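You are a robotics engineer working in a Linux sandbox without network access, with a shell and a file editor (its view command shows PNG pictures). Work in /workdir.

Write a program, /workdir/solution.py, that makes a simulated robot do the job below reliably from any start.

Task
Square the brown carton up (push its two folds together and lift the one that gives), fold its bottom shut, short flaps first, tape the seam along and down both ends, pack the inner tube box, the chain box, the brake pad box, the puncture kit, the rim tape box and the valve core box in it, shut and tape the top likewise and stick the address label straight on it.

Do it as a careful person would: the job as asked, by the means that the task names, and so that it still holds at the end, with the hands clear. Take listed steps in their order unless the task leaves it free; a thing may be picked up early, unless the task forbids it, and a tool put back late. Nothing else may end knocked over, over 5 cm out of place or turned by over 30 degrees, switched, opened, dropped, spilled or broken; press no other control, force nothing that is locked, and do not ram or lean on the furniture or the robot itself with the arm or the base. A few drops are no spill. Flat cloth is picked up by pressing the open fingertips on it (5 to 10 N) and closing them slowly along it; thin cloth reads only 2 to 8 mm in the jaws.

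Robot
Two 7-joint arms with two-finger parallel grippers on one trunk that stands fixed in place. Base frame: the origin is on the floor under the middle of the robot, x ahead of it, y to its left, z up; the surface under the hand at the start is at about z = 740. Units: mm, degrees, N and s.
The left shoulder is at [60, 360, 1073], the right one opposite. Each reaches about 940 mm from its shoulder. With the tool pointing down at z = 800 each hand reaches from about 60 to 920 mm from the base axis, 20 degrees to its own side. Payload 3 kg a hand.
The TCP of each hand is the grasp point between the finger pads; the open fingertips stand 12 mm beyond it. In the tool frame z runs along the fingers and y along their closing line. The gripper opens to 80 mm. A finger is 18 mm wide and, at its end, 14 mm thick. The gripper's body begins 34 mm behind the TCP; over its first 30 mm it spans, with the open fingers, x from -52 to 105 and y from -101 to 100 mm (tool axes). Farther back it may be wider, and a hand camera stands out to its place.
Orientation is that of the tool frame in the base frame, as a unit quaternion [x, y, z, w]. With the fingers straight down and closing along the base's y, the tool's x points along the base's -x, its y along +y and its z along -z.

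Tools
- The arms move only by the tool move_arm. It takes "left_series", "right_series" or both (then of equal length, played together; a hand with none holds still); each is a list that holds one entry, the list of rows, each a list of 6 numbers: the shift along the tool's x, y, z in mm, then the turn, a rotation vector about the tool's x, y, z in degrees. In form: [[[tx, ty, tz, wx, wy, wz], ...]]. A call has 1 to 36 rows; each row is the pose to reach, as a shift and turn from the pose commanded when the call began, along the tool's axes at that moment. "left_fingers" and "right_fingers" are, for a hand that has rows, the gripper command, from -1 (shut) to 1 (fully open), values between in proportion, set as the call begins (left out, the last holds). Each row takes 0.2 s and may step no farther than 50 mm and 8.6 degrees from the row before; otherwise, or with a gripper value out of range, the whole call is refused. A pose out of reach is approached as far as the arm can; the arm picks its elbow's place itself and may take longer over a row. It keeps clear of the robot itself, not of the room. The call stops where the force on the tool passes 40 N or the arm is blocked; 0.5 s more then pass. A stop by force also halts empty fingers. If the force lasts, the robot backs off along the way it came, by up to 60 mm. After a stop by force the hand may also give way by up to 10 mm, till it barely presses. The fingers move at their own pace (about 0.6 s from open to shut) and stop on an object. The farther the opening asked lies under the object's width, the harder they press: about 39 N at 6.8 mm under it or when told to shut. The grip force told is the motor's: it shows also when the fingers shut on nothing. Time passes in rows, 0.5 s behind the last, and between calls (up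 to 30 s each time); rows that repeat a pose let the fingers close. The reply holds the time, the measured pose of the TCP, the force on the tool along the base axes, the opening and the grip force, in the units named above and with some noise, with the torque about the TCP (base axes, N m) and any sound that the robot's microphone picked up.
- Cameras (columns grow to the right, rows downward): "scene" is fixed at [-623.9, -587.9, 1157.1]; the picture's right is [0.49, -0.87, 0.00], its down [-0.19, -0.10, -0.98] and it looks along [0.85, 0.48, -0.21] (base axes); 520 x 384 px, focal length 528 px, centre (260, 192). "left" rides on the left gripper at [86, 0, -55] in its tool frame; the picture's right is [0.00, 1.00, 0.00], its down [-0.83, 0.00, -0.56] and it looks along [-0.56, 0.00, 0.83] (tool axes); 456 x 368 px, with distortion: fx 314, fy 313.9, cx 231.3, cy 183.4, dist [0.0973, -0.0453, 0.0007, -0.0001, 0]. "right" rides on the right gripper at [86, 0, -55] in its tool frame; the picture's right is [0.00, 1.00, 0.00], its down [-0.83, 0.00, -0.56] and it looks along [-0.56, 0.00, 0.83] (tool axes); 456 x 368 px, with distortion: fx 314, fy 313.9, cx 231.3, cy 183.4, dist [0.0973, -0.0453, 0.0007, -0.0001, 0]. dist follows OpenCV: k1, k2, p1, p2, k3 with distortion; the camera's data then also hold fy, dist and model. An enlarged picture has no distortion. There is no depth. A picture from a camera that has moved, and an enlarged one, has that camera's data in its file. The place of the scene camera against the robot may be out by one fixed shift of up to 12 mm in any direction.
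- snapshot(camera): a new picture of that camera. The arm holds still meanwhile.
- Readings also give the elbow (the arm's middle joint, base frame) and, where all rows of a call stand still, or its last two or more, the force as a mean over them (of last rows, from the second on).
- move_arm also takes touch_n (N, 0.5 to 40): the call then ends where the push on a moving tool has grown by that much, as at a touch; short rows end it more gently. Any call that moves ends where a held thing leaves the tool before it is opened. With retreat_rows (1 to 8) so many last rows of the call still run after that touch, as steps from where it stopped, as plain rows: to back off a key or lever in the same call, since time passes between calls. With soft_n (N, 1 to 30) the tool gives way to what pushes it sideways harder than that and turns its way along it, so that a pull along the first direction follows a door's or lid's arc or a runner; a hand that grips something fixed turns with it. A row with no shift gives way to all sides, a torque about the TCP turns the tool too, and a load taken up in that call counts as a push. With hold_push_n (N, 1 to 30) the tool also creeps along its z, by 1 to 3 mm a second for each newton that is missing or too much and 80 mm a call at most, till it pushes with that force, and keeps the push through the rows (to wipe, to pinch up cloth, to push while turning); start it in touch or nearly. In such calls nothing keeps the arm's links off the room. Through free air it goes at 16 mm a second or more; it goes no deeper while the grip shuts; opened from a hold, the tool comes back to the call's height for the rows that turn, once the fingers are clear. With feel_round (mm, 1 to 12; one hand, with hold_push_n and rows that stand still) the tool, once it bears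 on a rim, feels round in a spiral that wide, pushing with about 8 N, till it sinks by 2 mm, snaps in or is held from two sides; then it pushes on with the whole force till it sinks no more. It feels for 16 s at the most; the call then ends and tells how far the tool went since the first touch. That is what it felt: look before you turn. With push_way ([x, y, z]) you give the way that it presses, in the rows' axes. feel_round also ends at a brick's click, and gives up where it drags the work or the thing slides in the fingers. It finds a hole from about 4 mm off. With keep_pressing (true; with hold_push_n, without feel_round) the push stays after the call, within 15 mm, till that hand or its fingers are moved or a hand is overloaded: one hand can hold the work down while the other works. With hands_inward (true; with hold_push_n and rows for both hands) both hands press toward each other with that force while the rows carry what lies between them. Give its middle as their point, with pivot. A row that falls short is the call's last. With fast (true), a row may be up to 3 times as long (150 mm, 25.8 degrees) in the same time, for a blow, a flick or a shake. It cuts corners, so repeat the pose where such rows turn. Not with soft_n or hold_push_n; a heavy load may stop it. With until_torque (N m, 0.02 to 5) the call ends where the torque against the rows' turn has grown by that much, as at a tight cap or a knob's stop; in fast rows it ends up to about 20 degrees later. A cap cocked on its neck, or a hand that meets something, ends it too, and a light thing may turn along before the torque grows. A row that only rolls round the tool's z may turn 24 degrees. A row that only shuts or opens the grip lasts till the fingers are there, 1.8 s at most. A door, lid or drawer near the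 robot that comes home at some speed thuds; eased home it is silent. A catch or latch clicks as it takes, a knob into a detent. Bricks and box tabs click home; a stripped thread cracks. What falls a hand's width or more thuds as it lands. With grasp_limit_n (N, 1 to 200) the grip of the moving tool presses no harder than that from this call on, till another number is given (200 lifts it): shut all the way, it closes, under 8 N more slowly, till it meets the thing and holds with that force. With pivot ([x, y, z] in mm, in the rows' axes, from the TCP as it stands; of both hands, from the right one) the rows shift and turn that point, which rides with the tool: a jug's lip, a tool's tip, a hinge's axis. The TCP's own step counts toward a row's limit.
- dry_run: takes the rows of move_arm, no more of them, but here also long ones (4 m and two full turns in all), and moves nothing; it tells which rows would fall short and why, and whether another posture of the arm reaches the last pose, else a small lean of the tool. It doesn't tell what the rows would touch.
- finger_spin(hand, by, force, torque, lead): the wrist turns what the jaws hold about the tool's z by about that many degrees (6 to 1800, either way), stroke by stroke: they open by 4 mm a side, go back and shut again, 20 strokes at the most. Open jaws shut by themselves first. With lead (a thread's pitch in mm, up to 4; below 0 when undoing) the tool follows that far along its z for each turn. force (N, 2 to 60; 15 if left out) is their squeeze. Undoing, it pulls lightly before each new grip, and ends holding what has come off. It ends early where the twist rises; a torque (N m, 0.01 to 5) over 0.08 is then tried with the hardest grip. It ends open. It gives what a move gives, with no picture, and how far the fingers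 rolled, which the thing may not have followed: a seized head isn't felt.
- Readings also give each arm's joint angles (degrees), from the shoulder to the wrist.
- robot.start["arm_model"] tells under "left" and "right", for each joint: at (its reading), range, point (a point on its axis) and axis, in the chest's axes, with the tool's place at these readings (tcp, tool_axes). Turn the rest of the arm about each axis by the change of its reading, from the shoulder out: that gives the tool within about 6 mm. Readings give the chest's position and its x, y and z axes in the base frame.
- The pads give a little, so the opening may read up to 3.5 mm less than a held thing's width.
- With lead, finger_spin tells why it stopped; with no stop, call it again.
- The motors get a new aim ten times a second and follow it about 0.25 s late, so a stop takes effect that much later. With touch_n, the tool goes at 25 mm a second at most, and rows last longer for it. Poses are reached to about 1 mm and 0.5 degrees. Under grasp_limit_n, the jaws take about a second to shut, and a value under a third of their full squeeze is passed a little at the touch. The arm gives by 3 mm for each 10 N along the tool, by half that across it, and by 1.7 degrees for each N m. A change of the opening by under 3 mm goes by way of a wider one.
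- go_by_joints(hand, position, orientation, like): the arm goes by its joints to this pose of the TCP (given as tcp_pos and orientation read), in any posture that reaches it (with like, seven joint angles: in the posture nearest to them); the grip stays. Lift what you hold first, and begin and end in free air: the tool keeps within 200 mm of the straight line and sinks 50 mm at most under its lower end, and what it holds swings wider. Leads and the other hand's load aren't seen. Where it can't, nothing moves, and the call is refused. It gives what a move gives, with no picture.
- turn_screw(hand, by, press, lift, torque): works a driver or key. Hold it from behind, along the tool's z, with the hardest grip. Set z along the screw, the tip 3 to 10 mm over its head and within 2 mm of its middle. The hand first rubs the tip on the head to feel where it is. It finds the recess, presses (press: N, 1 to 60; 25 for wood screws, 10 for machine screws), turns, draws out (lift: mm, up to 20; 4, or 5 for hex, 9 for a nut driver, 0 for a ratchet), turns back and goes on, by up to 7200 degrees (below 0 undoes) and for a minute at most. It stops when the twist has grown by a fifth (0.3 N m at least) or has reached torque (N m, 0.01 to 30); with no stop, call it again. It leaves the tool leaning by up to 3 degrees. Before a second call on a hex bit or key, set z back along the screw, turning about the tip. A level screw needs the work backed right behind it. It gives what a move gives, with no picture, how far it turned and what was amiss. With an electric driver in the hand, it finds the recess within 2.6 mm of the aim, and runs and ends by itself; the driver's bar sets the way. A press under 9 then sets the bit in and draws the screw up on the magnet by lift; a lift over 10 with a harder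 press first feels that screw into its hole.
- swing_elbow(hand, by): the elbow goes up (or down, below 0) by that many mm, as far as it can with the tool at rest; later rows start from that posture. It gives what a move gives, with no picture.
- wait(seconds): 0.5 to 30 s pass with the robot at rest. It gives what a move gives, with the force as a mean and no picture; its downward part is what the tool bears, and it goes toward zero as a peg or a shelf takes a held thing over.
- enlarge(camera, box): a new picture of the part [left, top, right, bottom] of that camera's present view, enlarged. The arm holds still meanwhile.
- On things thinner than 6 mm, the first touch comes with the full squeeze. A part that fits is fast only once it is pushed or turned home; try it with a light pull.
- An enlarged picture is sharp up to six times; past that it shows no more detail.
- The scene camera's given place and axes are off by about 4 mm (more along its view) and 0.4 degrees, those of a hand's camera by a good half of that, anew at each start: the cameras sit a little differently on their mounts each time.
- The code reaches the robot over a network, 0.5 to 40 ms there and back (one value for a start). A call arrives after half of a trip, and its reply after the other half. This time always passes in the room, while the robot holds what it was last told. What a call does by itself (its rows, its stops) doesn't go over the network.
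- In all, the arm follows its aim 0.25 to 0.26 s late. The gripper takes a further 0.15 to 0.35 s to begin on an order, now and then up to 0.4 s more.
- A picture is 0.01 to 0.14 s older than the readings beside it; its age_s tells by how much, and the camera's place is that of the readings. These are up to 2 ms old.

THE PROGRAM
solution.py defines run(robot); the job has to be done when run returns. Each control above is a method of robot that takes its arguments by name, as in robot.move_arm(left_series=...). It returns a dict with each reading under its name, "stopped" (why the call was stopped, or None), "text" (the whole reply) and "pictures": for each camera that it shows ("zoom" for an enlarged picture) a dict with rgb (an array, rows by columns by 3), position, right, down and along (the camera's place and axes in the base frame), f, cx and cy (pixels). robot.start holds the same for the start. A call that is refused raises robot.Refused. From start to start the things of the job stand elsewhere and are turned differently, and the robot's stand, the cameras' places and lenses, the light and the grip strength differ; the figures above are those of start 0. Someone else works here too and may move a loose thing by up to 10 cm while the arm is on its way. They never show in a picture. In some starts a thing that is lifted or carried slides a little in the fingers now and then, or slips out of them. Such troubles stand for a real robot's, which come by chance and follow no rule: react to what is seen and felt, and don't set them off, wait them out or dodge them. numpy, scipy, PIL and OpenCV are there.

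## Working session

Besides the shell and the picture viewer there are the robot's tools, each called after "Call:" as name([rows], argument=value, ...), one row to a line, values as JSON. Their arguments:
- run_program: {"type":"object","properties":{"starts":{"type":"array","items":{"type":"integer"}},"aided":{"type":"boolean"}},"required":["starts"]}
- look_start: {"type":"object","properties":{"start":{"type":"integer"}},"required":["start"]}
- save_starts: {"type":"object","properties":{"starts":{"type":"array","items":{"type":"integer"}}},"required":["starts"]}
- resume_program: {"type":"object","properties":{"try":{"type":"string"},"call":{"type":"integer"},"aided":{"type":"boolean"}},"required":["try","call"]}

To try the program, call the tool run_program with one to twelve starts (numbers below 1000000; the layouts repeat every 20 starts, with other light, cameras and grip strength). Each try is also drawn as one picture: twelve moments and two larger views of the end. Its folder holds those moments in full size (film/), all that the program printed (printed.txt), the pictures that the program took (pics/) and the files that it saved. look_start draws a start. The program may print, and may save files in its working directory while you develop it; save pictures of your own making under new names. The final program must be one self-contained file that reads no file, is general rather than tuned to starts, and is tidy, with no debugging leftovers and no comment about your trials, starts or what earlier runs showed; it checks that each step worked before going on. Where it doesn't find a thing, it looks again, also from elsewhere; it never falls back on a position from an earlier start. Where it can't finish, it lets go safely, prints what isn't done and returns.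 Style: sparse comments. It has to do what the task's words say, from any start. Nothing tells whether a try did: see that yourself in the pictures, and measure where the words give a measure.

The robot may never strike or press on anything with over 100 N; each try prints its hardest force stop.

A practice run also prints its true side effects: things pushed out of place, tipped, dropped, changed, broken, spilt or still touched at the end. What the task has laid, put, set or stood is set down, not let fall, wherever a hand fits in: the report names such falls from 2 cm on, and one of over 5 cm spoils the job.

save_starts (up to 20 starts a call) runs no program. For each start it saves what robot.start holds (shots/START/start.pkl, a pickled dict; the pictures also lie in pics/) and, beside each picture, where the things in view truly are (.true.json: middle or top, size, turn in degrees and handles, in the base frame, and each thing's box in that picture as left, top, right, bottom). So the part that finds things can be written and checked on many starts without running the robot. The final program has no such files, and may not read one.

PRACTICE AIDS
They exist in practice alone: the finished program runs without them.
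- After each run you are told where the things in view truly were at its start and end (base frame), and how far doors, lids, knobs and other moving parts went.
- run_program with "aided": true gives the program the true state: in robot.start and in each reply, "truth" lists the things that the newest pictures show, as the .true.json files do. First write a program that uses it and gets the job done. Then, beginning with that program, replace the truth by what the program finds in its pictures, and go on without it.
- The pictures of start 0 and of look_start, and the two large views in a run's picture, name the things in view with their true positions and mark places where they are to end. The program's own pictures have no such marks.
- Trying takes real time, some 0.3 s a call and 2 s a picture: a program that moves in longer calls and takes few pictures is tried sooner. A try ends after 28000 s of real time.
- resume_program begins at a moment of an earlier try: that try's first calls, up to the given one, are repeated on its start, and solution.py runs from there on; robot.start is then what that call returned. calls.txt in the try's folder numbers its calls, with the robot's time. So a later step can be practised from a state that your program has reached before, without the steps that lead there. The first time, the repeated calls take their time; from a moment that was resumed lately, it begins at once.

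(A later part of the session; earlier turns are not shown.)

```bash
cd /workdir; cat src/a_geom.py src/b_arm.py src/z_run.py
```

```text
"""Squares, packs, tapes and labels a carton with two arms, guided by the hand cameras."""
import contextlib
import functools
import itertools

import cv2
import numpy as np
from scipy.spatial.transform import Rotation

TABLE = 740.0
HANDS = ('left', 'right')
X, Y, Z = np.eye(3)
WRIST = -207 * Z


class Failed(Exception):
    """A step did not work; the text says what went wrong."""


class Short(Failed):
    """An arm does not reach a pose."""


class Dropped(Failed):
    """A thing has slipped out of the fingers."""


# ---------------------------------------------------------------- geometry
# A pose is a pair (position, rotation matrix); angles are in degrees.

def vec(*v):
    return np.array(v, float)


def unit(v):
    return v / np.linalg.norm(v)


def sin(a):
    return np.sin(np.radians(a))


def cos(a):
    return np.cos(np.radians(a))


def wrap(a, period=360):
    return (a + period / 2) % period - period / 2


def heading(a):
    return vec(cos(a), sin(a), 0)


def bearing(v):
    return np.degrees(np.arctan2(v[1], v[0]))


def skew(a):
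    return np.array([[0, -a[2], a[1]], [a[2], 0, -a[0]], [-a[1], a[0], 0]])


def rot(axis, a):
    k = skew(axis)
    return np.eye(3) + sin(a) * k + (1 - cos(a)) * k @ k


def angle(R):
    return np.degrees(np.arccos(np.clip((np.trace(R) - 1) / 2, -1, 1)))


def frame(z, x):
    z = unit(z)
    x = unit(x - z * (x @ z))
    return np.column_stack([x, skew(z) @ x, z])


def lean(out, a):
    """Tool pointing down with its camera toward `out` and its wrist leaning that way by `a`."""
    return frame(-Z * cos(a) - out * sin(a), out * cos(a) - Z * sin(a))


def spot(x, y, yaw, z=TABLE):
    return vec(x, y, z), rot(Z, yaw)


def mul(a, b):
    return a[0] + a[1] @ b[0], a[1] @ b[1]


def inv(a):
    return -a[1].T @ a[0], a[1].T


def apply(pose, points):
    return pose[0] + np.asarray(points, float) @ pose[1].T


def shift(pose, d):
    return pose[0] + d, pose[1]


def up(pose, d):
    return shift(pose, d * Z)


def at_height(pose, z):
    return up(pose, z - pose[0][2])


def is_near(a, b, distance, turn):
    return np.linalg.norm(a[0] - b[0]) < distance and angle(a[1].T @ b[1]) < turn


def between(a, b, k, about=(0, 0, 0)):
    """The pose at the share k of the way from a to b; its point `about` goes straight."""
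    turn = Rotation.from_matrix(a[1].T @ b[1]).as_rotvec()
    return touch((1 - k) * apply(a, about) + k * apply(b, about), a[1] @ Rotation.from_rotvec(k * turn).as_matrix(), about)


def paces(a, b, step, turn):
    return int(max(np.linalg.norm(b[0] - a[0]) / step, angle(a[1].T @ b[1]) / turn) + 0.999)


def rows_between(a, b, step, turn):
    n = paces(a, b, step, turn)
    return [between(a, b, (k + 1) / n) for k in range(n)]


def eased(a, b, n=12):
    """Hand poses from a to b that start and end slowly, the wrist going straight."""
    return [between(a, b, (1 - cos(180 * (k + 1) / n)) / 2, WRIST) for k in range(n)]


def touch(p, R, at=(0, 0, 12)):
    """The pose that puts the tool's point `at` on p."""
    return p - R @ vec(*at), R


def rest(R, y0, y1, p, n):
    """The pose in which the fingertips between tool y0 and y1 lie on the plane (p, n), over p."""
    tips = np.array([(x, y, 12) for x in (-9, 9) for y in (y0, y1)]) @ R.T
    mid = tips.mean(0)
    return p - mid + n * (mid @ n - (tips @ n).min()), R


def block(xs, ys, zs):
    return np.array(list(itertools.product(xs, ys, zs)), float)


def disc(x, y, r, zs):
    return np.array([(x + r * cos(a), y + r * sin(a), z) for a in range(0, 360, 15) for z in zs])


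DOWN = lean(-X, 0)


# ---------------------------------------------------------------- arms and room

def solid(pose, xs, ys, zs, radius=0):
    """A box in the frame `pose`, widened in x and y by `radius` with round corners."""
    low, high = np.array([xs, ys, zs], float).T
    return mul(pose, ((low + high) / 2, np.eye(3))), (high - low) / 2, radius


def clearance(points, solids):
    """The least distance from the points to the solids, negative inside, 60 at most."""
    least = 60.0
    for (centre, R), half, radius in solids:
        q = np.abs((points - centre) @ R) - half
        q = q[(q < least + radius).all(1)]
        if len(q):
            flat = np.hypot(*np.maximum(q[:, :2], 0).T) + np.minimum(q[:, :2].max(1), 0) - radius
            d = np.hypot(np.maximum(flat, 0), np.maximum(q[:, 2], 0)) + np.minimum(np.maximum(flat, q[:, 2]), 0)
            least = min(least, d.min())
    return least


def crowding(points, solids, want=15):
    return max(0.0, want - clearance(points, solids)) ** 2 * 45 / want ** 2


def wire(corners, step=11):
    """Points along all lines between the corners."""
    lines = [np.linspace(a, b, int(np.linalg.norm(a - b) / step) + 2) for a, b in itertools.combinations(corners, 2)]
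    points = np.vstack(lines)
    return points[np.unique(np.round(points / step), axis=0, return_index=True)[1]]


HAND_PARTS = (np.vstack([block((-22, 22), (-101, 101), (-34,)), block((-30, 30), (-101, 101), (-64, -98))]),
              block((-52, -30), (-22, 22), (-38, -78)),
              np.vstack([block((x,), (-15, 15), (z,)) for x, z in ((89, -51), (105, -64), (70, -58), (90, -85), (30, -73))]),
              disc(0, 0, 50, (-105, -150, -200))[::2])
HAND_POINTS = np.vstack([*HAND_PARTS, *(wire(part, 14) for part in HAND_PARTS[:3])])


def hand_points(pose, gap):
    fingers = [(x, s * (gap / 2 + y), z) for s in (1, -1) for x in (-9, 0, 9)
               for y, z in ((0, 12), (14, 12), (15, 0), (19, -11), (24, -22))]
    return apply(pose, np.vstack([HAND_POINTS, fingers]))


def choose(options, troubles):
    """Of (cost, option) pairs, the total and option with the least cost plus the sum of troubles(option)."""
    best = np.inf, None
    for cost, option in sorted(options, key=lambda pair: pair[0]):
        if cost >= best[0]:
            break
        for more in troubles(option):
            cost += more
            if cost >= best[0]:
                break
        else:
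            best = cost, option
    return best


class Arm:
    """The kinematics of one arm, for many poses at once."""

    def __init__(self, start, hand):
        model, chest = start['arm_model'][hand], vec(*start['chest position'])
        self.at = vec(*model['at'])
        self.low, self.high = np.array(model['range'], float).T
        self.points = np.array(model['point']) + chest
        self.axes = np.array([unit(vec(*a)) for a in model['axis']])
        tool = np.array(model['tool_axes'], float)
        self.tool = vec(*model['tcp']) + chest, frame(tool[2], tool[0])
        self.shoulder, self.sense = self.points[0], np.sign(self.axes[0][2])

    def forward(self, q):
        R, t, points, axes = np.tile(np.eye(3), (len(q), 1, 1)), np.zeros((len(q), 3)), [], []
        for point, axis, a in zip(self.points, self.axes, (q - self.at).T):
            points.append(R @ point + t)
            axes.append(R @ axis)
            R = R @ rot(axis, a[:, None, None])
            t = points[-1] - R @ point
        return R @ self.tool[0] + t, R @ self.tool[1], np.stack(points, 1), np.stack(axes, 1)

    def leeway(self, pose):
        """The least and the most that the pose may move ahead for the wrist to be at a handy distance from the shoulder."""
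        x, y, z = apply(pose, WRIST) - self.shoulder
        return np.sqrt(np.maximum(vec(330, 770) ** 2 - y ** 2 - z ** 2, 0)) - x

    def split(self, pose):
        """The pose as the arm's bearing, a tilt from the vertical and a twist within the last joint's range."""
        z = pose[1][:, 2]
        towards = bearing(apply(pose, WRIST) - self.shoulder)
        tilt = vec(z[1], -z[0], 0) / np.sinc(np.arccos(np.clip(-z[2], -1, 1)) / np.pi)
        twist = bearing(Rotation.from_rotvec(-tilt).apply(-pose[1][:, 0]))
        middle = towards + 45 * self.sense
        return towards, tilt, middle + wrap(twist - middle)

    def descend(self, poses, seeds, aside=None, steps=22, bend=20):
        """Joint angles for the poses by the least change from the seeds, as the robot itself picks them, and their strain.

        The strain is zero with room to spare; it grows near a joint's end and where the wrist is bent by less than `bend`.
        aside: how far the elbow is to stand to the left of its highest place."""
        q = np.clip(np.array(seeds, float), self.low + 1, self.high - 1)
        goal, turn = np.array([p for p, _ in poses]), np.array([R for _, R in poses])
        for _ in range(steps):
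            p, R, points, axes = self.forward(q)
            error = np.hstack([(goal - p) / 300, Rotation.from_matrix(turn @ R.transpose(0, 2, 1)).as_rotvec()])
            J = np.concatenate([np.cross(axes, p[:, None] - points) / 300, axes], 2)
            miss = 300 * np.linalg.norm(error, axis=1)
            if aside is not None:
                left = np.cross(Z, points[:, 5] - self.shoulder)
                left /= 900 * np.linalg.norm(left, axis=1, keepdims=True)
                J = np.dstack([J, np.cross(axes, points[:, 3:4] - points) @ left[..., None] * (np.arange(7) < 3)[:, None]])
                error = np.column_stack([error, np.divide(aside, 900) - ((points[:, 3] - self.shoulder) * left).sum(1)])
            step = (J @ np.linalg.solve(J.transpose(0, 2, 1) @ J + 1e-3 * np.eye(J.shape[2]), error[..., None]))[..., 0]
            step *= 0.35 / np.maximum(np.abs(step).max(1, keepdims=True), 0.35)
            q = np.clip(q + np.degrees(step), self.low + 1, self.high - 1)
        bent = np.hypot(np.maximum(q[:, 5] * cos(q[:, 4]), 0), q[:, 5] * sin(q[:, 4])) if aside is not None else np.abs(q[:, 5])
        spare = np.column_stack([q - self.low, self.high - q, (q[:, 3] - 35) / 2, 172 - q[:, 3], 10 + (bent - bend) / 2]).min(1)
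        return q, np.maximum(10 - spare, 0) ** 2 / 3 + 8 * np.maximum(miss - 1.5, 0)

    def postures(self, poses, aside=0):
        return self.descend(poses, [(self.sense * b, 0, 0, 120, 0, 60, self.sense * (b - t)) for b, _, t in map(self.split, poses)], aside)

    def solve(self, poses):
        """Joint angles and strain for each pose, with the elbow up where that will do and else swung aside."""
        q, strain = self.postures(poses)
        for aside in (-110, 110):
            hard = np.flatnonzero(strain > 8)
            if len(hard):
                other, more = self.descend([poses[i] for i in hard], q[hard], aside)
                better = more + 8 < strain[hard]
                q[hard[better]], strain[hard[better]] = other[better], more[better] + 8
        return q, strain

    def follow(self, q, poses):
        """The worst strain on the way through the poses, for each of the postures q at the first one."""
        worst = np.zeros(len(q))
        for a, b in zip(poses, poses[1:]):
            for pose in rows_between(a, b, 40, 7):
                before, (q, strain) = q, self.descend([pose] * len(q), q, steps=4, bend=10)
                # A shoulder that has to swing round fast pulls the hand off its path.
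                worst = np.maximum(worst, strain + np.maximum(np.abs(q - before)[:, 0] - 9, 0) ** 2 / 2)
        return worst

    def strain(self, poses):
        return self.solve(poses)[1]


class Robot:
    """Moves the hands along poses in the base frame and takes pictures."""

    def __init__(self, robot):
        self.robot, self.reply = robot, robot.start
        self.arm = {h: Arm(robot.start, h) for h in HANDS}
        self.aim = {h: self.pose(h) for h in HANDS}
        self.above = TABLE + 130
        self.stuck = set()

    def pose(self, hand):
        return vec(*self.reply[hand + '_tcp_pos']), Rotation.from_quat(self.reply[hand + '_orientation']).as_matrix()

    def force(self, hand):
        return vec(*self.reply[hand + '_ft_force'])

    def gap(self, hand):
        return self.reply[hand + '_finger_gap']

    def heard(self, sound):
        return any(sound in line for line in self.reply['text'].splitlines() if line.startswith('heard'))

    def series(self, hand, poses):
        local = [mul(inv(self.aim[hand]), pose) for pose in poses]
        return [[np.r_[p, Rotation.from_matrix(R).as_rotvec(degrees=True)].tolist() for p, R in local]]

    def settle(self, hand):
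        """Takes the hand's aim from where it stands, allowing for how the arm gives under load."""
        (p, R), force = self.pose(hand), self.force(hand)
        self.aim[hand] = p - R @ (R.T @ force * (0.15, 0.15, 0.3)) * (np.linalg.norm(force) > 2), R

    def move(self, left=None, right=None, gaps=None, step=40, turn=7.5, hold=0, **options):
        """Moves the hands together through a pose or a list of poses.

        gaps: the opening of both moving hands, or a dict by hand."""
        ways = {h: w if isinstance(w, list) else [w] for h, w in zip(HANDS, (left, right)) if w is not None}
        if not isinstance(gaps, dict):
            gaps = {} if gaps is None else dict.fromkeys(ways, gaps)
        ways = {h: [self.aim[h]] + ways.get(h, [self.aim[h]]) for h in {**ways, **gaps}}
        rows = {h: [] for h in ways}
        for i in range(max(map(len, ways.values())) - 1):
            legs = {h: (w[min(i, len(w) - 1)], w[min(i + 1, len(w) - 1)]) for h, w in ways.items()}
            n = max(paces(a, b, step, turn) for a, b in legs.values()) or int(i == 0)
            for h, (a, b) in legs.items():
                rows[h] += [between(a, b, (k + 1) / n) for k in range(n)]
        rows = {h: r + r[-1:] * hold for h, r in rows.items()}
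        while any(rows.values()):
            n = min([k for h, r in rows.items() for k, (_, R) in enumerate(r) if angle(self.aim[h][1].T @ R) > 170] + [36])
            call = {h + '_fingers': float(np.clip(gap / 40 - 1, -1, 1)) for h, gap in gaps.items()}
            for h, r in rows.items():
                call[h + '_series'] = self.series(h, r[:n])
                self.aim[h], rows[h] = r[:n][-1], r[n:]
            self.reply = self.robot.move_arm(**call, **options)
            short = [h for h in rows if np.linalg.norm(self.pose(h)[0] - self.aim[h][0]) > 14
                     or angle(self.pose(h)[1].T @ self.aim[h][1]) > 6]
            if self.reply['stopped'] or short:
                for h in HANDS if self.reply['stopped'] else short:
                    self.settle(h)
                if not self.reply['stopped']:
                    self.stuck.update(short)
                    raise Short(f'the {short[0]} hand fell short of a pose')
                if 'touch_n' in options and 'left the tool' not in self.reply['stopped']:
                    return
                self.check()

    def check(self):
        if self.reply['stopped']:
            raise (Dropped if 'left the tool' in self.reply['stopped'] else Failed)(self.reply['stopped'])

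    def go(self, hand, pose, seed=None):
        """Goes to a pose by the joints, into the posture that the arm's model picks or the one nearest to a seed."""
        q = (self.arm[hand].solve([pose]) if seed is None else self.arm[hand].descend([pose], [seed]))[0][0]
        try:
            self.reply = self.robot.go_by_joints(hand=hand, position=pose[0].tolist(), like=q.tolist(),
                                                 orientation=Rotation.from_matrix(pose[1]).as_quat().tolist())
        except self.robot.Refused as refusal:
            raise Short(str(refusal))
        self.settle(hand)
        self.stuck.discard(hand)
        self.check()

    def unwind(self, hand):
        """Undoes the twist that an upper arm gathers over many moves."""
        if abs(self.reply[hand + '_joint angles'][2]) > 20:
            with contextlib.suppress(Short):
                self.go(hand, self.aim[hand])

    def lifted(self, pose, more=0):
        return up(pose, max(0, self.above + more - hand_points(pose, 80)[:, 2].min()))

    def prepare(self, hand, poses):
        """Swings the elbow beforehand, in free air, if the arm would come near its limits on the way through the poses."""
        arm, over = self.arm[hand], self.lifted(self.aim[hand], 30)
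        asides = vec(0, -50, 50, -100, 100, -160, 160)
        present = arm.follow([self.reply[hand + '_joint angles']], [self.aim[hand], *poses])[0] + 50 * (hand in self.stuck)
        if present > 5:
            q = arm.postures([over] * len(asides), asides)[0]
            costs = arm.follow(q, [over, *poses]) + np.abs(asides) / 50 + 3
            if costs.min() < present:
                with contextlib.suppress(Short):
                    self.move(**{hand: over})
                    self.go(hand, over, q[costs.argmin()])

    def routes(self, goals):
        """By hand, poses on the way to its goal that keep every part of it over the level `above`."""
        ways = {}
        for hand, goal in goals.items():
            ends = [np.r_[pose[0], tilt, twist] for pose in (self.aim[hand], goal) for _, tilt, twist in [self.arm[hand].split(pose)]]
            ways[hand] = [self.lifted((v[:3], Rotation.from_rotvec(v[3:6]).as_matrix() @ rot(Z, v[6]) @ DOWN))
                          for v in np.linspace(*ends, 4)]
        if len(ways) == 2 and max(angle(way[0][1].T @ way[-1][1]) for way in ways.values()) > 20:
            # The hands turn only while they are well apart.
            apart = [(apply(a, -70 * Z) - apply(b, -70 * Z)) * (1, 1, 0) for a, b in zip(*ways.values())]
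            push = [unit(d) * max(0, 320 - np.linalg.norm(d)) / 2 for d in apart]
            ways = {hand: [way[0], *(shift(pose, side * d) for pose, d in zip(way, push)), way[-1]]
                    for (hand, way), side in zip(ways.items(), (1, -1))}
        for k in range(1, len(ways[hand]) - 1):
            least, most = np.array([self.arm[hand].leeway(way[k]) for hand, way in ways.items()]).T
            ahead = max(least.max(), min(0, most.min()))
            for way in ways.values():
                way[k] = shift(way[k], ahead * X)
        return ways

    def travel(self, left=None, right=None, gaps=None, then=None):
        """Moves the hands through free air: up, across and down.

        then: by hand, poses that have to be reached afterwards."""
        goals = {hand: goal for hand, goal in zip(HANDS, (left, right)) if goal is not None}
        for hand in goals:
            self.settle(hand)
        if any(np.hypot(*(goal[0] - self.aim[hand][0])[:2]) > 25 or angle(self.aim[hand][1].T @ goal[1]) > 10
               for hand, goal in goals.items()):
            ways = self.routes(goals)
            try:
                self.move(**ways, gaps=gaps, step=48, turn=8.4)
            except Short:
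                for hand, way in ways.items():
                    self.go(hand, up(way[-2], 60), self.arm[hand].solve(way[-1:])[0][0])
                self.move(**{hand: way[-1] for hand, way in ways.items()}, gaps=gaps)
            gaps = None
        for hand, poses in (then or {}).items():
            self.prepare(hand, [goals[hand], *poses])
        if gaps is not None or any(np.linalg.norm(goal[0] - self.aim[hand][0]) > 0.5 for hand, goal in goals.items()):
            self.move(**goals, gaps=gaps)

    def look(self, hand):
        picture = self.robot.snapshot(camera=hand)['pictures'][hand]
        other = HANDS[hand == 'left']
        tool, gap = self.pose(other), self.gap(other)
        hidden = [apply(tool, part * 1.1) for part in (*HAND_PARTS, block((-12, 12), (-gap / 2 - 20, gap / 2 + 20), (-34, 14)))]
        return View(picture, self.pose(hand), self.gap(hand), hidden)



def run(robot):
    job = Job(robot)
    steps = job.steps()
    for done, (name, step) in enumerate(steps):
        try:
            job.attempt(name, step)
        except Failed as trouble:
            print(f'Stopped, because {trouble}. Not done:', '; '.join(name for name, _ in steps[done:]))
            return
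    print('The carton is packed, taped and labelled.')
```

```bash
cd /workdir; cat src/e_poses.py src/d_things.py
```

```text
# ---------------------------------------------------------------- hand poses in the carton's frame
# side is 1 for the left hand and -1 for the right one; press is how far the aim lies inside the card.

CREASE = -110 * Y  # the edge on which the carton stays while it is opened
LOWERING = [(140, 36, 1), (130, 30, 1), (120, 23, 1), (110, 15, 1), (101, 8, 1)]
TUBE_STANDING = vec(0, 78.5, 126.5), rot(Z, -90) @ rot(Y, 90)
TUBE_GRIP, END_GRIP = 104, 100
GUN_PITCH = 8  # slanting pads hold the handle over a greater length
GUN_GRIP = vec(-168, 33, 1), lean(-X, GUN_PITCH)
GUN_WEIGHT, GUN_MIDDLE = 4.2 * Z, vec(52, 19, 0)
PARKED = {'left': (vec(430, 400, 1080), DOWN), 'right': (vec(430, -400, 1080), DOWN)}
LABEL_GRIP_SEED = -34, 8, 2, 161, 80, 56, -31
PACKING = {  # place of the box's underside, roll and pitch there, pitch and offset of the grasp
    'puncture kit': ((-52, -32, 8), 18, 8, -4, 24),
    'rim tape box': ((-56, 36, 8), 22, 16, 18, -12),
    'valve core box': ((49, 39, 8), 20, 16, 18, -12),
    'brake pad box': ((50, -31, 8), 18, 8, 2, 25),
    'inner tube box': ((3, 0, 4), 0, 8, 8, 0),
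    'chain box': ((3, 0, 46), 0, 4, 4, 0),
}


def on_flat(side, press):
    return rest(lean(side * Y, 5), -40, 40, vec(0, side * 110 - 75, 8 - press), Z)


def on_fold(side, x, twist, opening, tip, press, dz=0):
    """On a fold of the flat carton, opened by `opening`, its lower long wall tipped up by `tip`."""
    if side > 0:
        p = CREASE + (x, 220 * cos(tip) + 3.5 * sin(min(opening, 90)) - press, 2.5 + 220 * sin(tip) + dz)
        return touch(p, lean(Y, np.clip(opening - tip - 48, 0, 70)), (-9, 0, 12))
    p = CREASE + (x, press - 150 * cos(opening - tip), 4.4 + 150 * sin(opening - tip) + dz)
    twist *= np.interp(opening, (25, 60), (1, 0))
    return touch(p, rot(X, 9 + tip) @ rot(Z, twist) @ DOWN, (-9 * np.clip(twist / 5, -1, 1), -40, 12))


def opening_steps(press=7):
    """The opening, tip and press for on_fold, from flat to well past square."""
    return [(a, np.interp(a, (35, 60, 80, 100, 130), (0, 17, 28, 35, 42)), np.interp(a, (11, 25, 60, 90), (press, press / 2, 2, 1)))
            for a in (4, 6, 8, 11, 14, 17, *range(20, 131, 5), 134)]


def underside(opening, tip):
    """Points on the two lower walls of the opening carton."""
    folds = 220 * vec(0, cos(tip), sin(tip)), 150 * vec(0, -cos(opening - tip), sin(opening - tip))
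    return np.array([CREASE + x * X + k * fold for x in np.linspace(-127, 127, 12) for k in np.linspace(0, 1, 10) for fold in folds])


def sliding(flat, tube, opening):
    """The carton's frame while it is opened and slides on its crease to the place `tube`."""
    return between(flat, tube, np.interp(opening, (10, 50, 130), (0, 0.12, 1)), CREASE)


def on_tube(side, press, rolls):
    return touch(vec(0, side * (113.5 - press), TUBE_GRIP), rot(Y, rolls[side < 0]) @ lean(side * Y, 48), (-9, 0, 12))


def on_end(side, press, height, tilt):
    edge = -9 if tilt < 90 else 9
    return touch(vec(side * (113.5 - press), 0, height - edge), lean(side * X, tilt), (edge, 0, 12))


def on_short(side, rim, a, off=0, away=0):
    """One finger on the outer face of a short flap that is folded inward by a."""
    hinge, out, along, face = flap_frame('short', side, rim, a)
    tilt = np.interp(a, (130, 170), (15, 5))
    R = frame(-Z * cos(tilt) - out * sin(tilt), Y)
    if a < 0:
        return touch(hinge + 72 * along + (1 + off) * face + away * out, R, (0, -side * 58, -10))
    p = hinge + np.interp(a, (0, 30, 110, 150), (50, 42, 42, 33)) * along + (1 + off) * face + away * out
    return rest(R, -side * 40, -side * 54, p, face)


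def on_long(side, rim, a, off=0, away=0):
    """Both fingers on the outer face of a long flap that is folded inward by a; the right hand leans to make room."""
    hinge, out, along, face = flap_frame('long', side, rim, a)
    tilt = 12 if side > 0 else np.interp(a, (0, 60), (28, 42))
    if a < -tilt:
        return touch(hinge + 76 * along + (3.5 + off) * face + away * out, lean(out, tilt), (-9, 0, -18))
    return rest(lean(out, tilt), -30, 30, hinge + 45 * along + (3.5 + off) * face + away * out, face)


def in_flap(side, kind, a, off=0):
    """Both fingers on the inner face of a top flap that is bent outward by a."""
    hinge, out, along, face = flap_frame(kind, side, RIM_UPRIGHT, -a)
    return rest(lean(out, np.interp(a, (0, 40), (27, 15))), -27, 27, hinge + (HINGE[kind][3] - 20) * along - off * face, -face)


def on_shorts(dz):
    return rest(lean(Y, 8), -40, 40, vec(0, 48, RIM_UPRIGHT - 0.5 + dz), Z)


def on_seam(rim, dz):
    return touch(vec(-60, 0, rim + 3.5 + dz), lean(X, 0))


def beside_seam(rim, dz):
    return rest(lean(Y, 45), -30, 30, vec(20, 58, rim + 3.5 + dz), Z)


def taping(rim, x, z, tilt, grip=GUN_GRIP):
    """The hand that holds the gun's roller at x along the seam and z over the rim, its handle tilted ahead."""
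    ahead, behind = X * sin(tilt) - Z * cos(tilt), X * cos(tilt) + Z * sin(tilt)
    return mul((vec(x, 0, rim + z), np.column_stack([ahead, behind, np.cross(ahead, behind)])), grip)


def on_label(p, slant, curl=52):
    """The fingers at the label's free end, coming from its right side at a slant, the end bent up by `curl`."""
    closing, along = vec(sin(curl), 0, cos(curl)), vec(-cos(curl), 0, sin(curl))
    return touch(vec(*p), frame(Y * cos(slant) - along * sin(slant), Y + along))


def box_grasp(name, size, more_pitch=0):
    pitch, offset = PACKING[name][3:]
    offset = np.clip(offset, 12 - size[0] / 2, size[0] / 2 - 12)
    return touch(vec(0, offset, size[2] / 2 - 12), lean(Y, -pitch - more_pitch))


def box_release(name, size):
    """The hand that sets a box down in the carton, tilted so that the hand's body stays over the opening."""
    (x, y, z), roll, pitch = PACKING[name][:3]
    grasp = box_grasp(name, size)
    R = rot(Y, -roll * np.sign(x)) @ lean(Y, -pitch) @ grasp[1].T
    return mul((vec(x, y, z + np.abs(R[2]) @ (size[1], size[0], size[2]) / 2), R), grasp)


def flipping(start, end, k):
    """The carton's pose and the hands' tilt when the share k of the turn from bottom up to upright is done."""
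    level = between(start, end, k)
    R = level[1] @ rot(X, 180 * k)
    return (level[0] + 190 * Z - R[:, 2] * END_GRIP, R), np.interp(k, (0, 0.35, 0.7, 1), (54, 90, 90, 116))


def both(pose, *cases):
    """The poses of the left and of the right hand for each case."""
    return [[pose(side, *case) for case in cases] for side in (1, -1)]


def joined(*works):
    return [sum(poses, []) for poses in zip(*works)]


def carried(hands, *cartons):
    return [[mul(carton, pose) for carton in cartons for pose in poses] for poses in hands]


class Roller:
    """Guides the tape gun's roller over the carton by feel. Places and forces are (x, z), as in `taping`."""

    def __init__(self, bot, carton, rim, droop):
        self.bot, self.carton, self.rim = bot, carton, rim
        self.grip = GUN_GRIP[0], lean(-X, GUN_PITCH + droop)
        self.at, self.tilt, self.push, self.normal, self.feeds = vec(0, 0), 0, vec(0, 0), 0, False
        self.width, self.pried = bot.gap('right'), 0

    def go(self, x, z, tilt, step=6, turn=7.5):
        bot, self.at, self.tilt = self.bot, vec(x, z), tilt
        bot.move(right=mul(self.carton, taping(self.rim, x, z, tilt, self.grip)), step=step, turn=turn, hold=1)
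        self.feeds |= bot.heard('rip')
        self.pried = bot.gap('right') - self.width
        axes = mul(bot.pose('right'), inv(self.grip))[1]
        ahead = (bot.force('right') + GUN_WEIGHT) @ axes[:, 0]
        # Across the handle, the torque tells the force better than the force reading does.
        torque = 1000 * vec(*bot.reply['right_torque']) + np.cross(axes @ GUN_MIDDLE, GUN_WEIGHT)
        behind = (GUN_GRIP[0][1] * ahead - torque @ axes[:, 2]) / GUN_GRIP[0][0]
        self.push = (axes @ (ahead, behind, 0) @ self.carton[1])[::2]

    def advance(self, length, want, tilt=None, **pace):
        """One step along the surface, pressing more or less so that the push nears `want`."""
        out = vec(cos(self.normal), sin(self.normal))
        give = 0.3 + cos(self.normal - self.tilt) ** 2
        if self.feeds and self.pried > 0.6 and self.normal != 90:
            want = min(want, 4)
        back = (self.push @ out - want) * give
        if self.push @ out > 2:
            back = max(back, 5 * (self.pried - 1.3))
        self.go(*self.at + length * vec(-out[1], out[0]) + np.clip(back, -3, 6) * out, self.tilt if tilt is None else tilt, **pace)
        if self.pried > 5:
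            raise Failed('the roller is caught')

    def presses(self, force, pried):
        """Whether the roller pushes that hard, or as hard as the grip allows."""
        return self.push @ heading(self.normal)[:2] > force or self.pried > pried

    def follow(self, normals, length, want, until):
        """Rolls on over a surface whose normal lies between the two angles."""
        for _ in range(20):
            if until(*self.at):
                return
            turn = wrap(bearing(self.push) + 8 - self.normal) if np.linalg.norm(self.push) > 1.5 else 30
            self.normal = np.clip(self.normal + np.clip(turn, -40, 30), *normals)
            self.advance(length, want)
        raise Failed('the roller does not follow the carton')

# ---------------------------------------------------------------- the things of the job

GOODS = {  # size (long, wide, high) and hue, in the order of packing
    'puncture kit': ((75, 40, 22), 'green'),
    'rim tape box': ((50, 50, 24), 'yellow'),
    'valve core box': ((50, 34, 24), None),
    'brake pad box': ((78, 36, 30), 'red'),
    'inner tube box': ((115, 50, 42), 'blue'),
    'chain box': ((95, 55, 28), None),
}
LABEL_Z = TABLE + 75
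GUN_Z = TABLE + 30
RIM_BOTTOM_UP, RIM_UPRIGHT = 177, 101
HINGE = {'long': (Y, 75, 0, 76, 3.5), 'short': (X, 110, -4, 72, 1)}  # outward, offset, drop, length, face


def rigid(*parts, z=TABLE):
    return lambda p: [apply(spot(*p[:3], z), part) for part in parts]


# The flat carton's origin is the middle of its lower long wall; x runs toward the top flaps.
flat_model = rigid(np.vstack([block((-127, 127), (-259,), (4, 12)), block((-127, 127), (-42,), (12,))]),
                   block((-127, 127), (-108, 108), (0, 3.5)),
                   np.vstack([block((-122, 122), (108,), (3, 7)), block((-122, 122), (-40,), (12,))]))
# The gun's origin is its roller; only the red handle and hub are modelled.
GUN_RED = block((-294, -163), (19.5, 41), (-13, 13)), disc(-105, 57, 37, (24,))
LABEL = block((-57, 57), (-38, 38), (0,))
leaflet_model = rigid(np.vstack([block((0,), (-210, 210), (0,)), block((80,), (-210, 210), (110,))]))


def gun_pose(p):
    """For p = (x, y, yaw, pitch, roll); the last two are zero unless the handle leans on something."""
    return vec(*p[:2], GUN_Z), rot(Z, p[2]) @ rot(Y, p[3]) @ rot(X, p[4])


def gun_model(p):
    return [apply(gun_pose(p), part) for part in GUN_RED]


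def box_model(size):
    return rigid(block((-size[0] / 2, size[0] / 2), (-size[1] / 2, size[1] / 2), (0, size[2])))


def box_score(hue):
    def score(view):
        other = [v for name, v in view.hues.items() if name != hue] + [view.card * (hue not in ('yellow', 'red'))]
        return view.thing * (1 - cv2.medianBlur(np.max(other, 0), 5))
    return score


def red_score(view):
    return view.hues['red']


def flap_frame(kind, side, rim, a):
    """Hinge point, outward, along the flap and out of its outer face, for a flap folded inward by a."""
    axis, offset, drop = HINGE[kind][:3]
    out = side * axis
    return out * offset + (rim + drop) * Z, out, Z * cos(a) - out * sin(a), out * cos(a) + Z * sin(a)


FLAPS = (('short', 1), ('short', -1), ('long', 1), ('long', -1))


def carton_model(rim):
    """The standing carton for p = (x, y, yaw, shear, the four angles of its upper FLAPS); x runs along the seam."""
    def model(p):
        parts = [block((-113.5, 113.5), (-78.5, 78.5), (1, rim - 1))]
        for (kind, side), a in zip(FLAPS, p[4:]):
            hinge, out, along, face = flap_frame(kind, side, rim, a)
            half = 108 if kind == 'long' else 73
            parts.append(hinge + block((-half, half), (0, HINGE[kind][3]), (0, 3.5)) @ [skew(Z) @ out, along, face])
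        shear = np.array([[1, 0, 0], [sin(p[3]), 1, 0], [0, 0, 1]])
        return [apply(spot(*p[:3]), part @ shear) for part in parts]
    return model


def tube_model(p):
    """The squared carton lying on its long wall, for p = (x, y, yaw, shear)."""
    ends = [(s * 113.5 + z * sin(p[3]), z * cos(p[3])) for s in (1, -1) for z in (0, 157)]
    return [apply(spot(*p[:3]), [(x, y, z) for x in (-125, 125) for y, z in ends])]


def find_box(views, name, free, near=None, tumbled=False):
    """A box on the bench as (x, y, yaw, long, wide, high), among the places that `free` accepts, or None."""
    (a, b, c), hue = GOODS[name]
    best = 0.6, None
    for bias, size in ((1, (a, b, c)), (0.93, (a, c, b)), (0.87, (b, c, a)))[:3 if tumbled else 1]:
        model = box_model(size)
        for merit, p in find(views, box_score(hue), model, np.arange(0, 180, 12.), near, 330 if near is None else 240, 9, 3):
            if hue:
                inside = [(v.hues[hue], v.mask(model(p)) * v.valid > 0) for v in views]
                merit *= 0.72 + 0.28 * ramp(max(h[m].sum() / max(m.sum(), 300) for h, m in inside), 0, 0.3)
            if merit * bias > best[0] and free(p):
                best = merit * bias, vec(*p, *size)
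    return best[1]


def find_flat(views, near=None):
    """The place of the flat carton; the slit between its upper flaps tells the two ends apart."""
    merit, p = find(views, lambda v: v.card, flat_model, np.arange(0, 180, 6.), near)[0]
    turned = vec(*apply(spot(*p), (0, -150, 0))[:2], p[2] - 180)

    def slit(q):
        lines = [[v.values(v.light, apply(spot(*q), block((-110, -90, -70, 70, 90, 110), (y,), (12,))))
                  for y in range(-47, -32)] for v in views]
        return min([np.ptp([np.mean(s) for s in line]) * -1 for line in lines if min(map(len, line)) > 2] + [0])
    p, share = fit([(v, v.card, flat_model) for v in views], min(p, turned, key=slit), (9, 9, 5), (6, 4, 3))
    return p if min(merit, share) > 0.45 else None


def find_sheared(views, model, near):
    """The place and shear at which the model of a carton with yielding corners matches best."""
    merit = 0
    for shear in (0, 12, -12, 24, -24):
        more, q = find(views, lambda v: v.card, lambda q: model((*q, shear)), near[2] + np.arange(-24, 25, 6.), near, 130)[0]
        if more > merit + 0.1 or not shear:
            merit, p = more, vec(*q, shear)
        if merit > 0.7:
            break
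    return p


def find_tube(views, near):
    """The place and shear of the squared carton lying on its side, or None."""
    p, share = fit([(v, v.card, tube_model) for v in views], find_sheared(views, tube_model, near), (15, 15, 10, 15))
    return p if share > 0.5 else None


def find_carton(views, rim, near, flaps):
    """The standing carton's p for carton_model, or None; a flap that does not show keeps its given angle."""
    model = carton_model(rim)
    p = vec(*find_sheared(views, lambda q: model((*q, *flaps)), near), *flaps)
    sights = [(v, v.card, model) for v in views]
    gains = [(v, (v.card - 0.5) * v.valid) for v in views]

    def cover(q):
        return sum(gain[v.mask(model(q)) > 0].sum() for v, gain in gains)

    def refine(q):
        for _ in range(2):
            for k, expected in enumerate(flaps, 4):
                trials = [np.r_[q[:k], a, q[k + 1:]] for a in (expected, *range(-90, 91, 9))]
                q = max(trials, key=lambda trial: cover(trial) - 3 * abs(trial[k] - expected))
            q, share = fit(sights, q, (15, 15, 10, 4, 10, 10, 10, 10), (10, 7, 5, 4, 3, 3))
        return q, share
    guesses = [p] if np.linalg.norm(p[:2] - near[:2]) < 8 else [p, vec(*near, 0, *flaps)]
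    p, share = max(map(refine, guesses), key=lambda pair: cover(pair[0]))
    return p if share > 0.5 else None


def find_gun(views, near=None):
    """The gun's p for gun_pose, or None; it is taken to lie flat unless leaning matches clearly better."""
    def match(tilt):
        merit, p = find(views, red_score, lambda q: gun_model((*q, tilt, -tilt)), np.arange(-180, 180, 6.), near, 400 if near is None else 260)[0]
        return merit, vec(*p, tilt, -tilt)
    merit, p = match(0)
    if merit < 0.8 and near is not None:
        sights = [(v, red_score(v), gun_model) for v in views]
        q, share = max((fit(sights, match(tilt)[1], (20, 20, 10, 10, 10), (24, 16, 10, 7, 5, 4, 3, 3)) for tilt in (8, 16, 24)), key=lambda pair: pair[1])
        if share > max(merit + 0.1, 0.6) and np.hypot(*q[3:]) > 5:
            return q
    return p if merit > 0.5 else None


def handle_edge(view, tool):
    """A point, in the tool's frame, on the upper edge of the held gun's handle; its width tells its distance."""
    points, middle = [], int(view.K[0, 2])
    for row in range(170, 231, 5):
        red = view.hues['red'][row] > 0.5
        a, b = middle - np.argmin(red[middle::-1]), middle + np.argmin(red[middle:])
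        ray = view.axes @ np.linalg.solve(view.K, ((a + b) / 2, row, 1))
        points.append(view.eye + ray * view.K[0, 0] * 22 / max(b - a - 1, 1))
    return apply(inv(tool), np.median(points, 0))


def find_label(views, near=None, z=LABEL_Z):
    radius = 330 if near is None else 100
    merit, p = find(views, lambda v: v.white, rigid(LABEL, z=z), np.arange(-90, 90, 8.), near, radius, count=2)[0]
    return vec(*p[:2], wrap(p[2], 180)) if merit > 0.6 else None


def find_leaflet(views, near):
    """The place of the foot of the slanting leaflet behind the work, or None."""
    hits = [search(v, (v.thing + v.grey) / 2, leaflet_model, near, np.arange(-25, 26, 5.), 200, 25)[0] for v in views]
    fits = [fit([(v, v.thing, leaflet_model) for v in views], (x, y, yaw + turn), (40, 60, 10), (24, 18, 12, 8, 5))
            for contrast, x, y, yaw in sorted(hits)[-3:] for turn in (-7, 0, 7) if contrast > 0.15]
    p, share = max(fits, key=lambda pair: pair[1], default=(None, 0))
    return p if share > 0.3 else None


def find_edge(views):
    """How far ahead the bench begins."""
    xs, begins = np.arange(100., 600, 2), []
    for view in views:
        mat = (1 - view.thing) * view.valid
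        for y in view.eye[1] + np.arange(-150, 151, 30):
            line = sample(mat, view.project(block(xs, (y,), (TABLE,)))[None])[0] > 0.7
            runs = np.flatnonzero(np.convolve(line, np.ones(8), 'valid') == 8)
            begins += list(xs[runs[:1]])
    return np.percentile(begins, 20)


def tape_contrast(views, carton, rim):
    """How much more orange than the card the middle is, at the worst place on the seam and the two ends."""
    def contrast(view, xs, zs):
        parts = [view.values(view.red - view.blue, apply(carton, block(xs, ys, zs)))
                 for ys in ((7, 10), (-7, -10), (-50, -42, 42, 50))]
        plus, minus, card = (np.median(part) if len(part) else np.inf for part in parts)
        return min(plus, minus) - card if max(plus, minus) < np.inf else 0
    tops = [max(contrast(view, (x - 4, x, x + 4), (rim + 3.5,)) for view in views) for x in range(-90, 91, 30)]
    ends = [contrast(view, (side * 113.5,), rim - vec(25, 28, 31)) for view, side in zip(views, (1, -1))]
    return min(tops + ends)
```

```bash
cd /workdir; ls runs/080_start77 | head -80; cat dev/l.sh; cat dev/s.sh; cat dev/r.sh; cat dev/b.py; ls dev
```

```text
calls.txt
ck00.pkl
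ck01.pkl
ck02.pkl
ck03.pkl
ck04.pkl
ck05.pkl
ck06.pkl
ck07.pkl
ck08.pkl
ck09.pkl
ck10.pkl
ck11.pkl
ck12.pkl
ck13.pkl
ck14.pkl
ck15.pkl
ck16.pkl
ck17.pkl
ck18.pkl
ck19.pkl
ck20.pkl
ck21.pkl
end_left.png
end_right.png
end_scene.png
film
film.png
log.txt
pics
printed.txt
solution.py
v010_flat.pkl
v010_flat.png
v014_flat.pkl
v014_flat.png
v018_hover.pkl
v018_hover.png
v031_tube.pkl
v031_tube.png
v044_carton.pkl
v044_carton.png
v051_carton.pkl
v051_carton.png
v064_carton.pkl
v064_carton.png
v073_carton.pkl
v073_carton.png
v077_gun.pkl
v077_gun.png
v079_gun.pkl
v079_gun.png
v155_ends.pkl
v155_ends.png
v155_endspose.pkl
v158_carton.pkl
v158_carton.png
v169_carton.pkl
v169_carton.png
v183_carton.pkl
v183_carton.png
v197_carton.pkl
v197_carton.png
v201_box.pkl
v201_box.png
v203_box.pkl
v203_box.png
v214_box.pkl
v214_box.png
v216_box.pkl
v216_box.png
v227_box.pkl
v227_box.png
v230_box.pkl
v230_box.png
v244_box.pkl
v244_box.png
v246_box.pkl
v246_box.png
v257_box.pkl
#!/bin/bash
# l.sh RUN FROM TO : log between steps, short
sed -n "/^== $2 /,/^== ${3:-99} /p" /workdir/runs/$1/log.txt | grep -v "^  choose" | sed 's/  */ /g; s/\[ /[/g; s/np.float64//g' | cut -c1-${4:-190}
#!/bin/bash
# s.sh RUNPREFIX : troubles of each start
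for d in /workdir/runs/$1_start*; do echo "-- $(basename $d): $(grep '^==' $d/log.txt | tail -1)"; grep -E "PRINT|FAILED|DONE|DRY|SOUND|None|TEXT|  G " $d/log.txt | grep -v snap | sed 's/  */ /g' | cut -c1-${2:-230} | head -${3:-24}; done
#!/bin/bash
# r.sh RUN [width] : roller steps in short
grep -E '^  R |PRINT|tape_contrast|  G ' /workdir/runs/$1/log.txt | awk '{ if ($1=="R") {printf "%s %s %s %s%s%s|", $3,$4,$5,$6,($7 ~ /^g-?0\.[0-2]$/?"":" "$7),($8?" "$8:"")} else print "\n"$0}' | sed 's/ n[0-9]* F/ /g; s/ t0 / /g; s/ t56 / /g' | grep -v '^$' | cut -c1-${2:-1700}
"""b.py [final] [last=N] [v=N] [from=TRY:STEP] [x=file]"""
import sys,glob,base64,pickle
o=dict((a.split('=')+[''])[:2] for a in sys.argv[1:])
src=''.join(open(f).read() for f in sorted(glob.glob('/workdir/src/[a-z]_*.py')))
if 'final' not in o:
    res=''
    if 'from' in o:
        t,i=o['from'].split(':'); d=glob.glob('/workdir/runs/%s*'%t); assert len(d)==1,d
        raw=open('%s/ck%02d.pkl'%(d[0],int(i)),'rb').read(); res=base64.b64encode(raw).decode(); print('try',d[0].split('/')[-1],'call',pickle.loads(raw)['n'])
    src+='\nRESUME=%r\nLAST=%s\nVERBOSE=%s\n'%(res,o.get('last',99),o.get('v',1))+open('/workdir/dev/wrap.py').read()
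    if 'x' in o: src+=open(o['x']).read()
open('/workdir/solution.py','w').write(src); compile(src,'s','exec')
b.py
base.py
e1.py
h.py
kin.py
l.sh
mk.sh
mock.py
mock_more.py
r.sh
s.sh
sq.py
t.py
vis.py
wrap.py
x1.py
x2.py
x3.py
```

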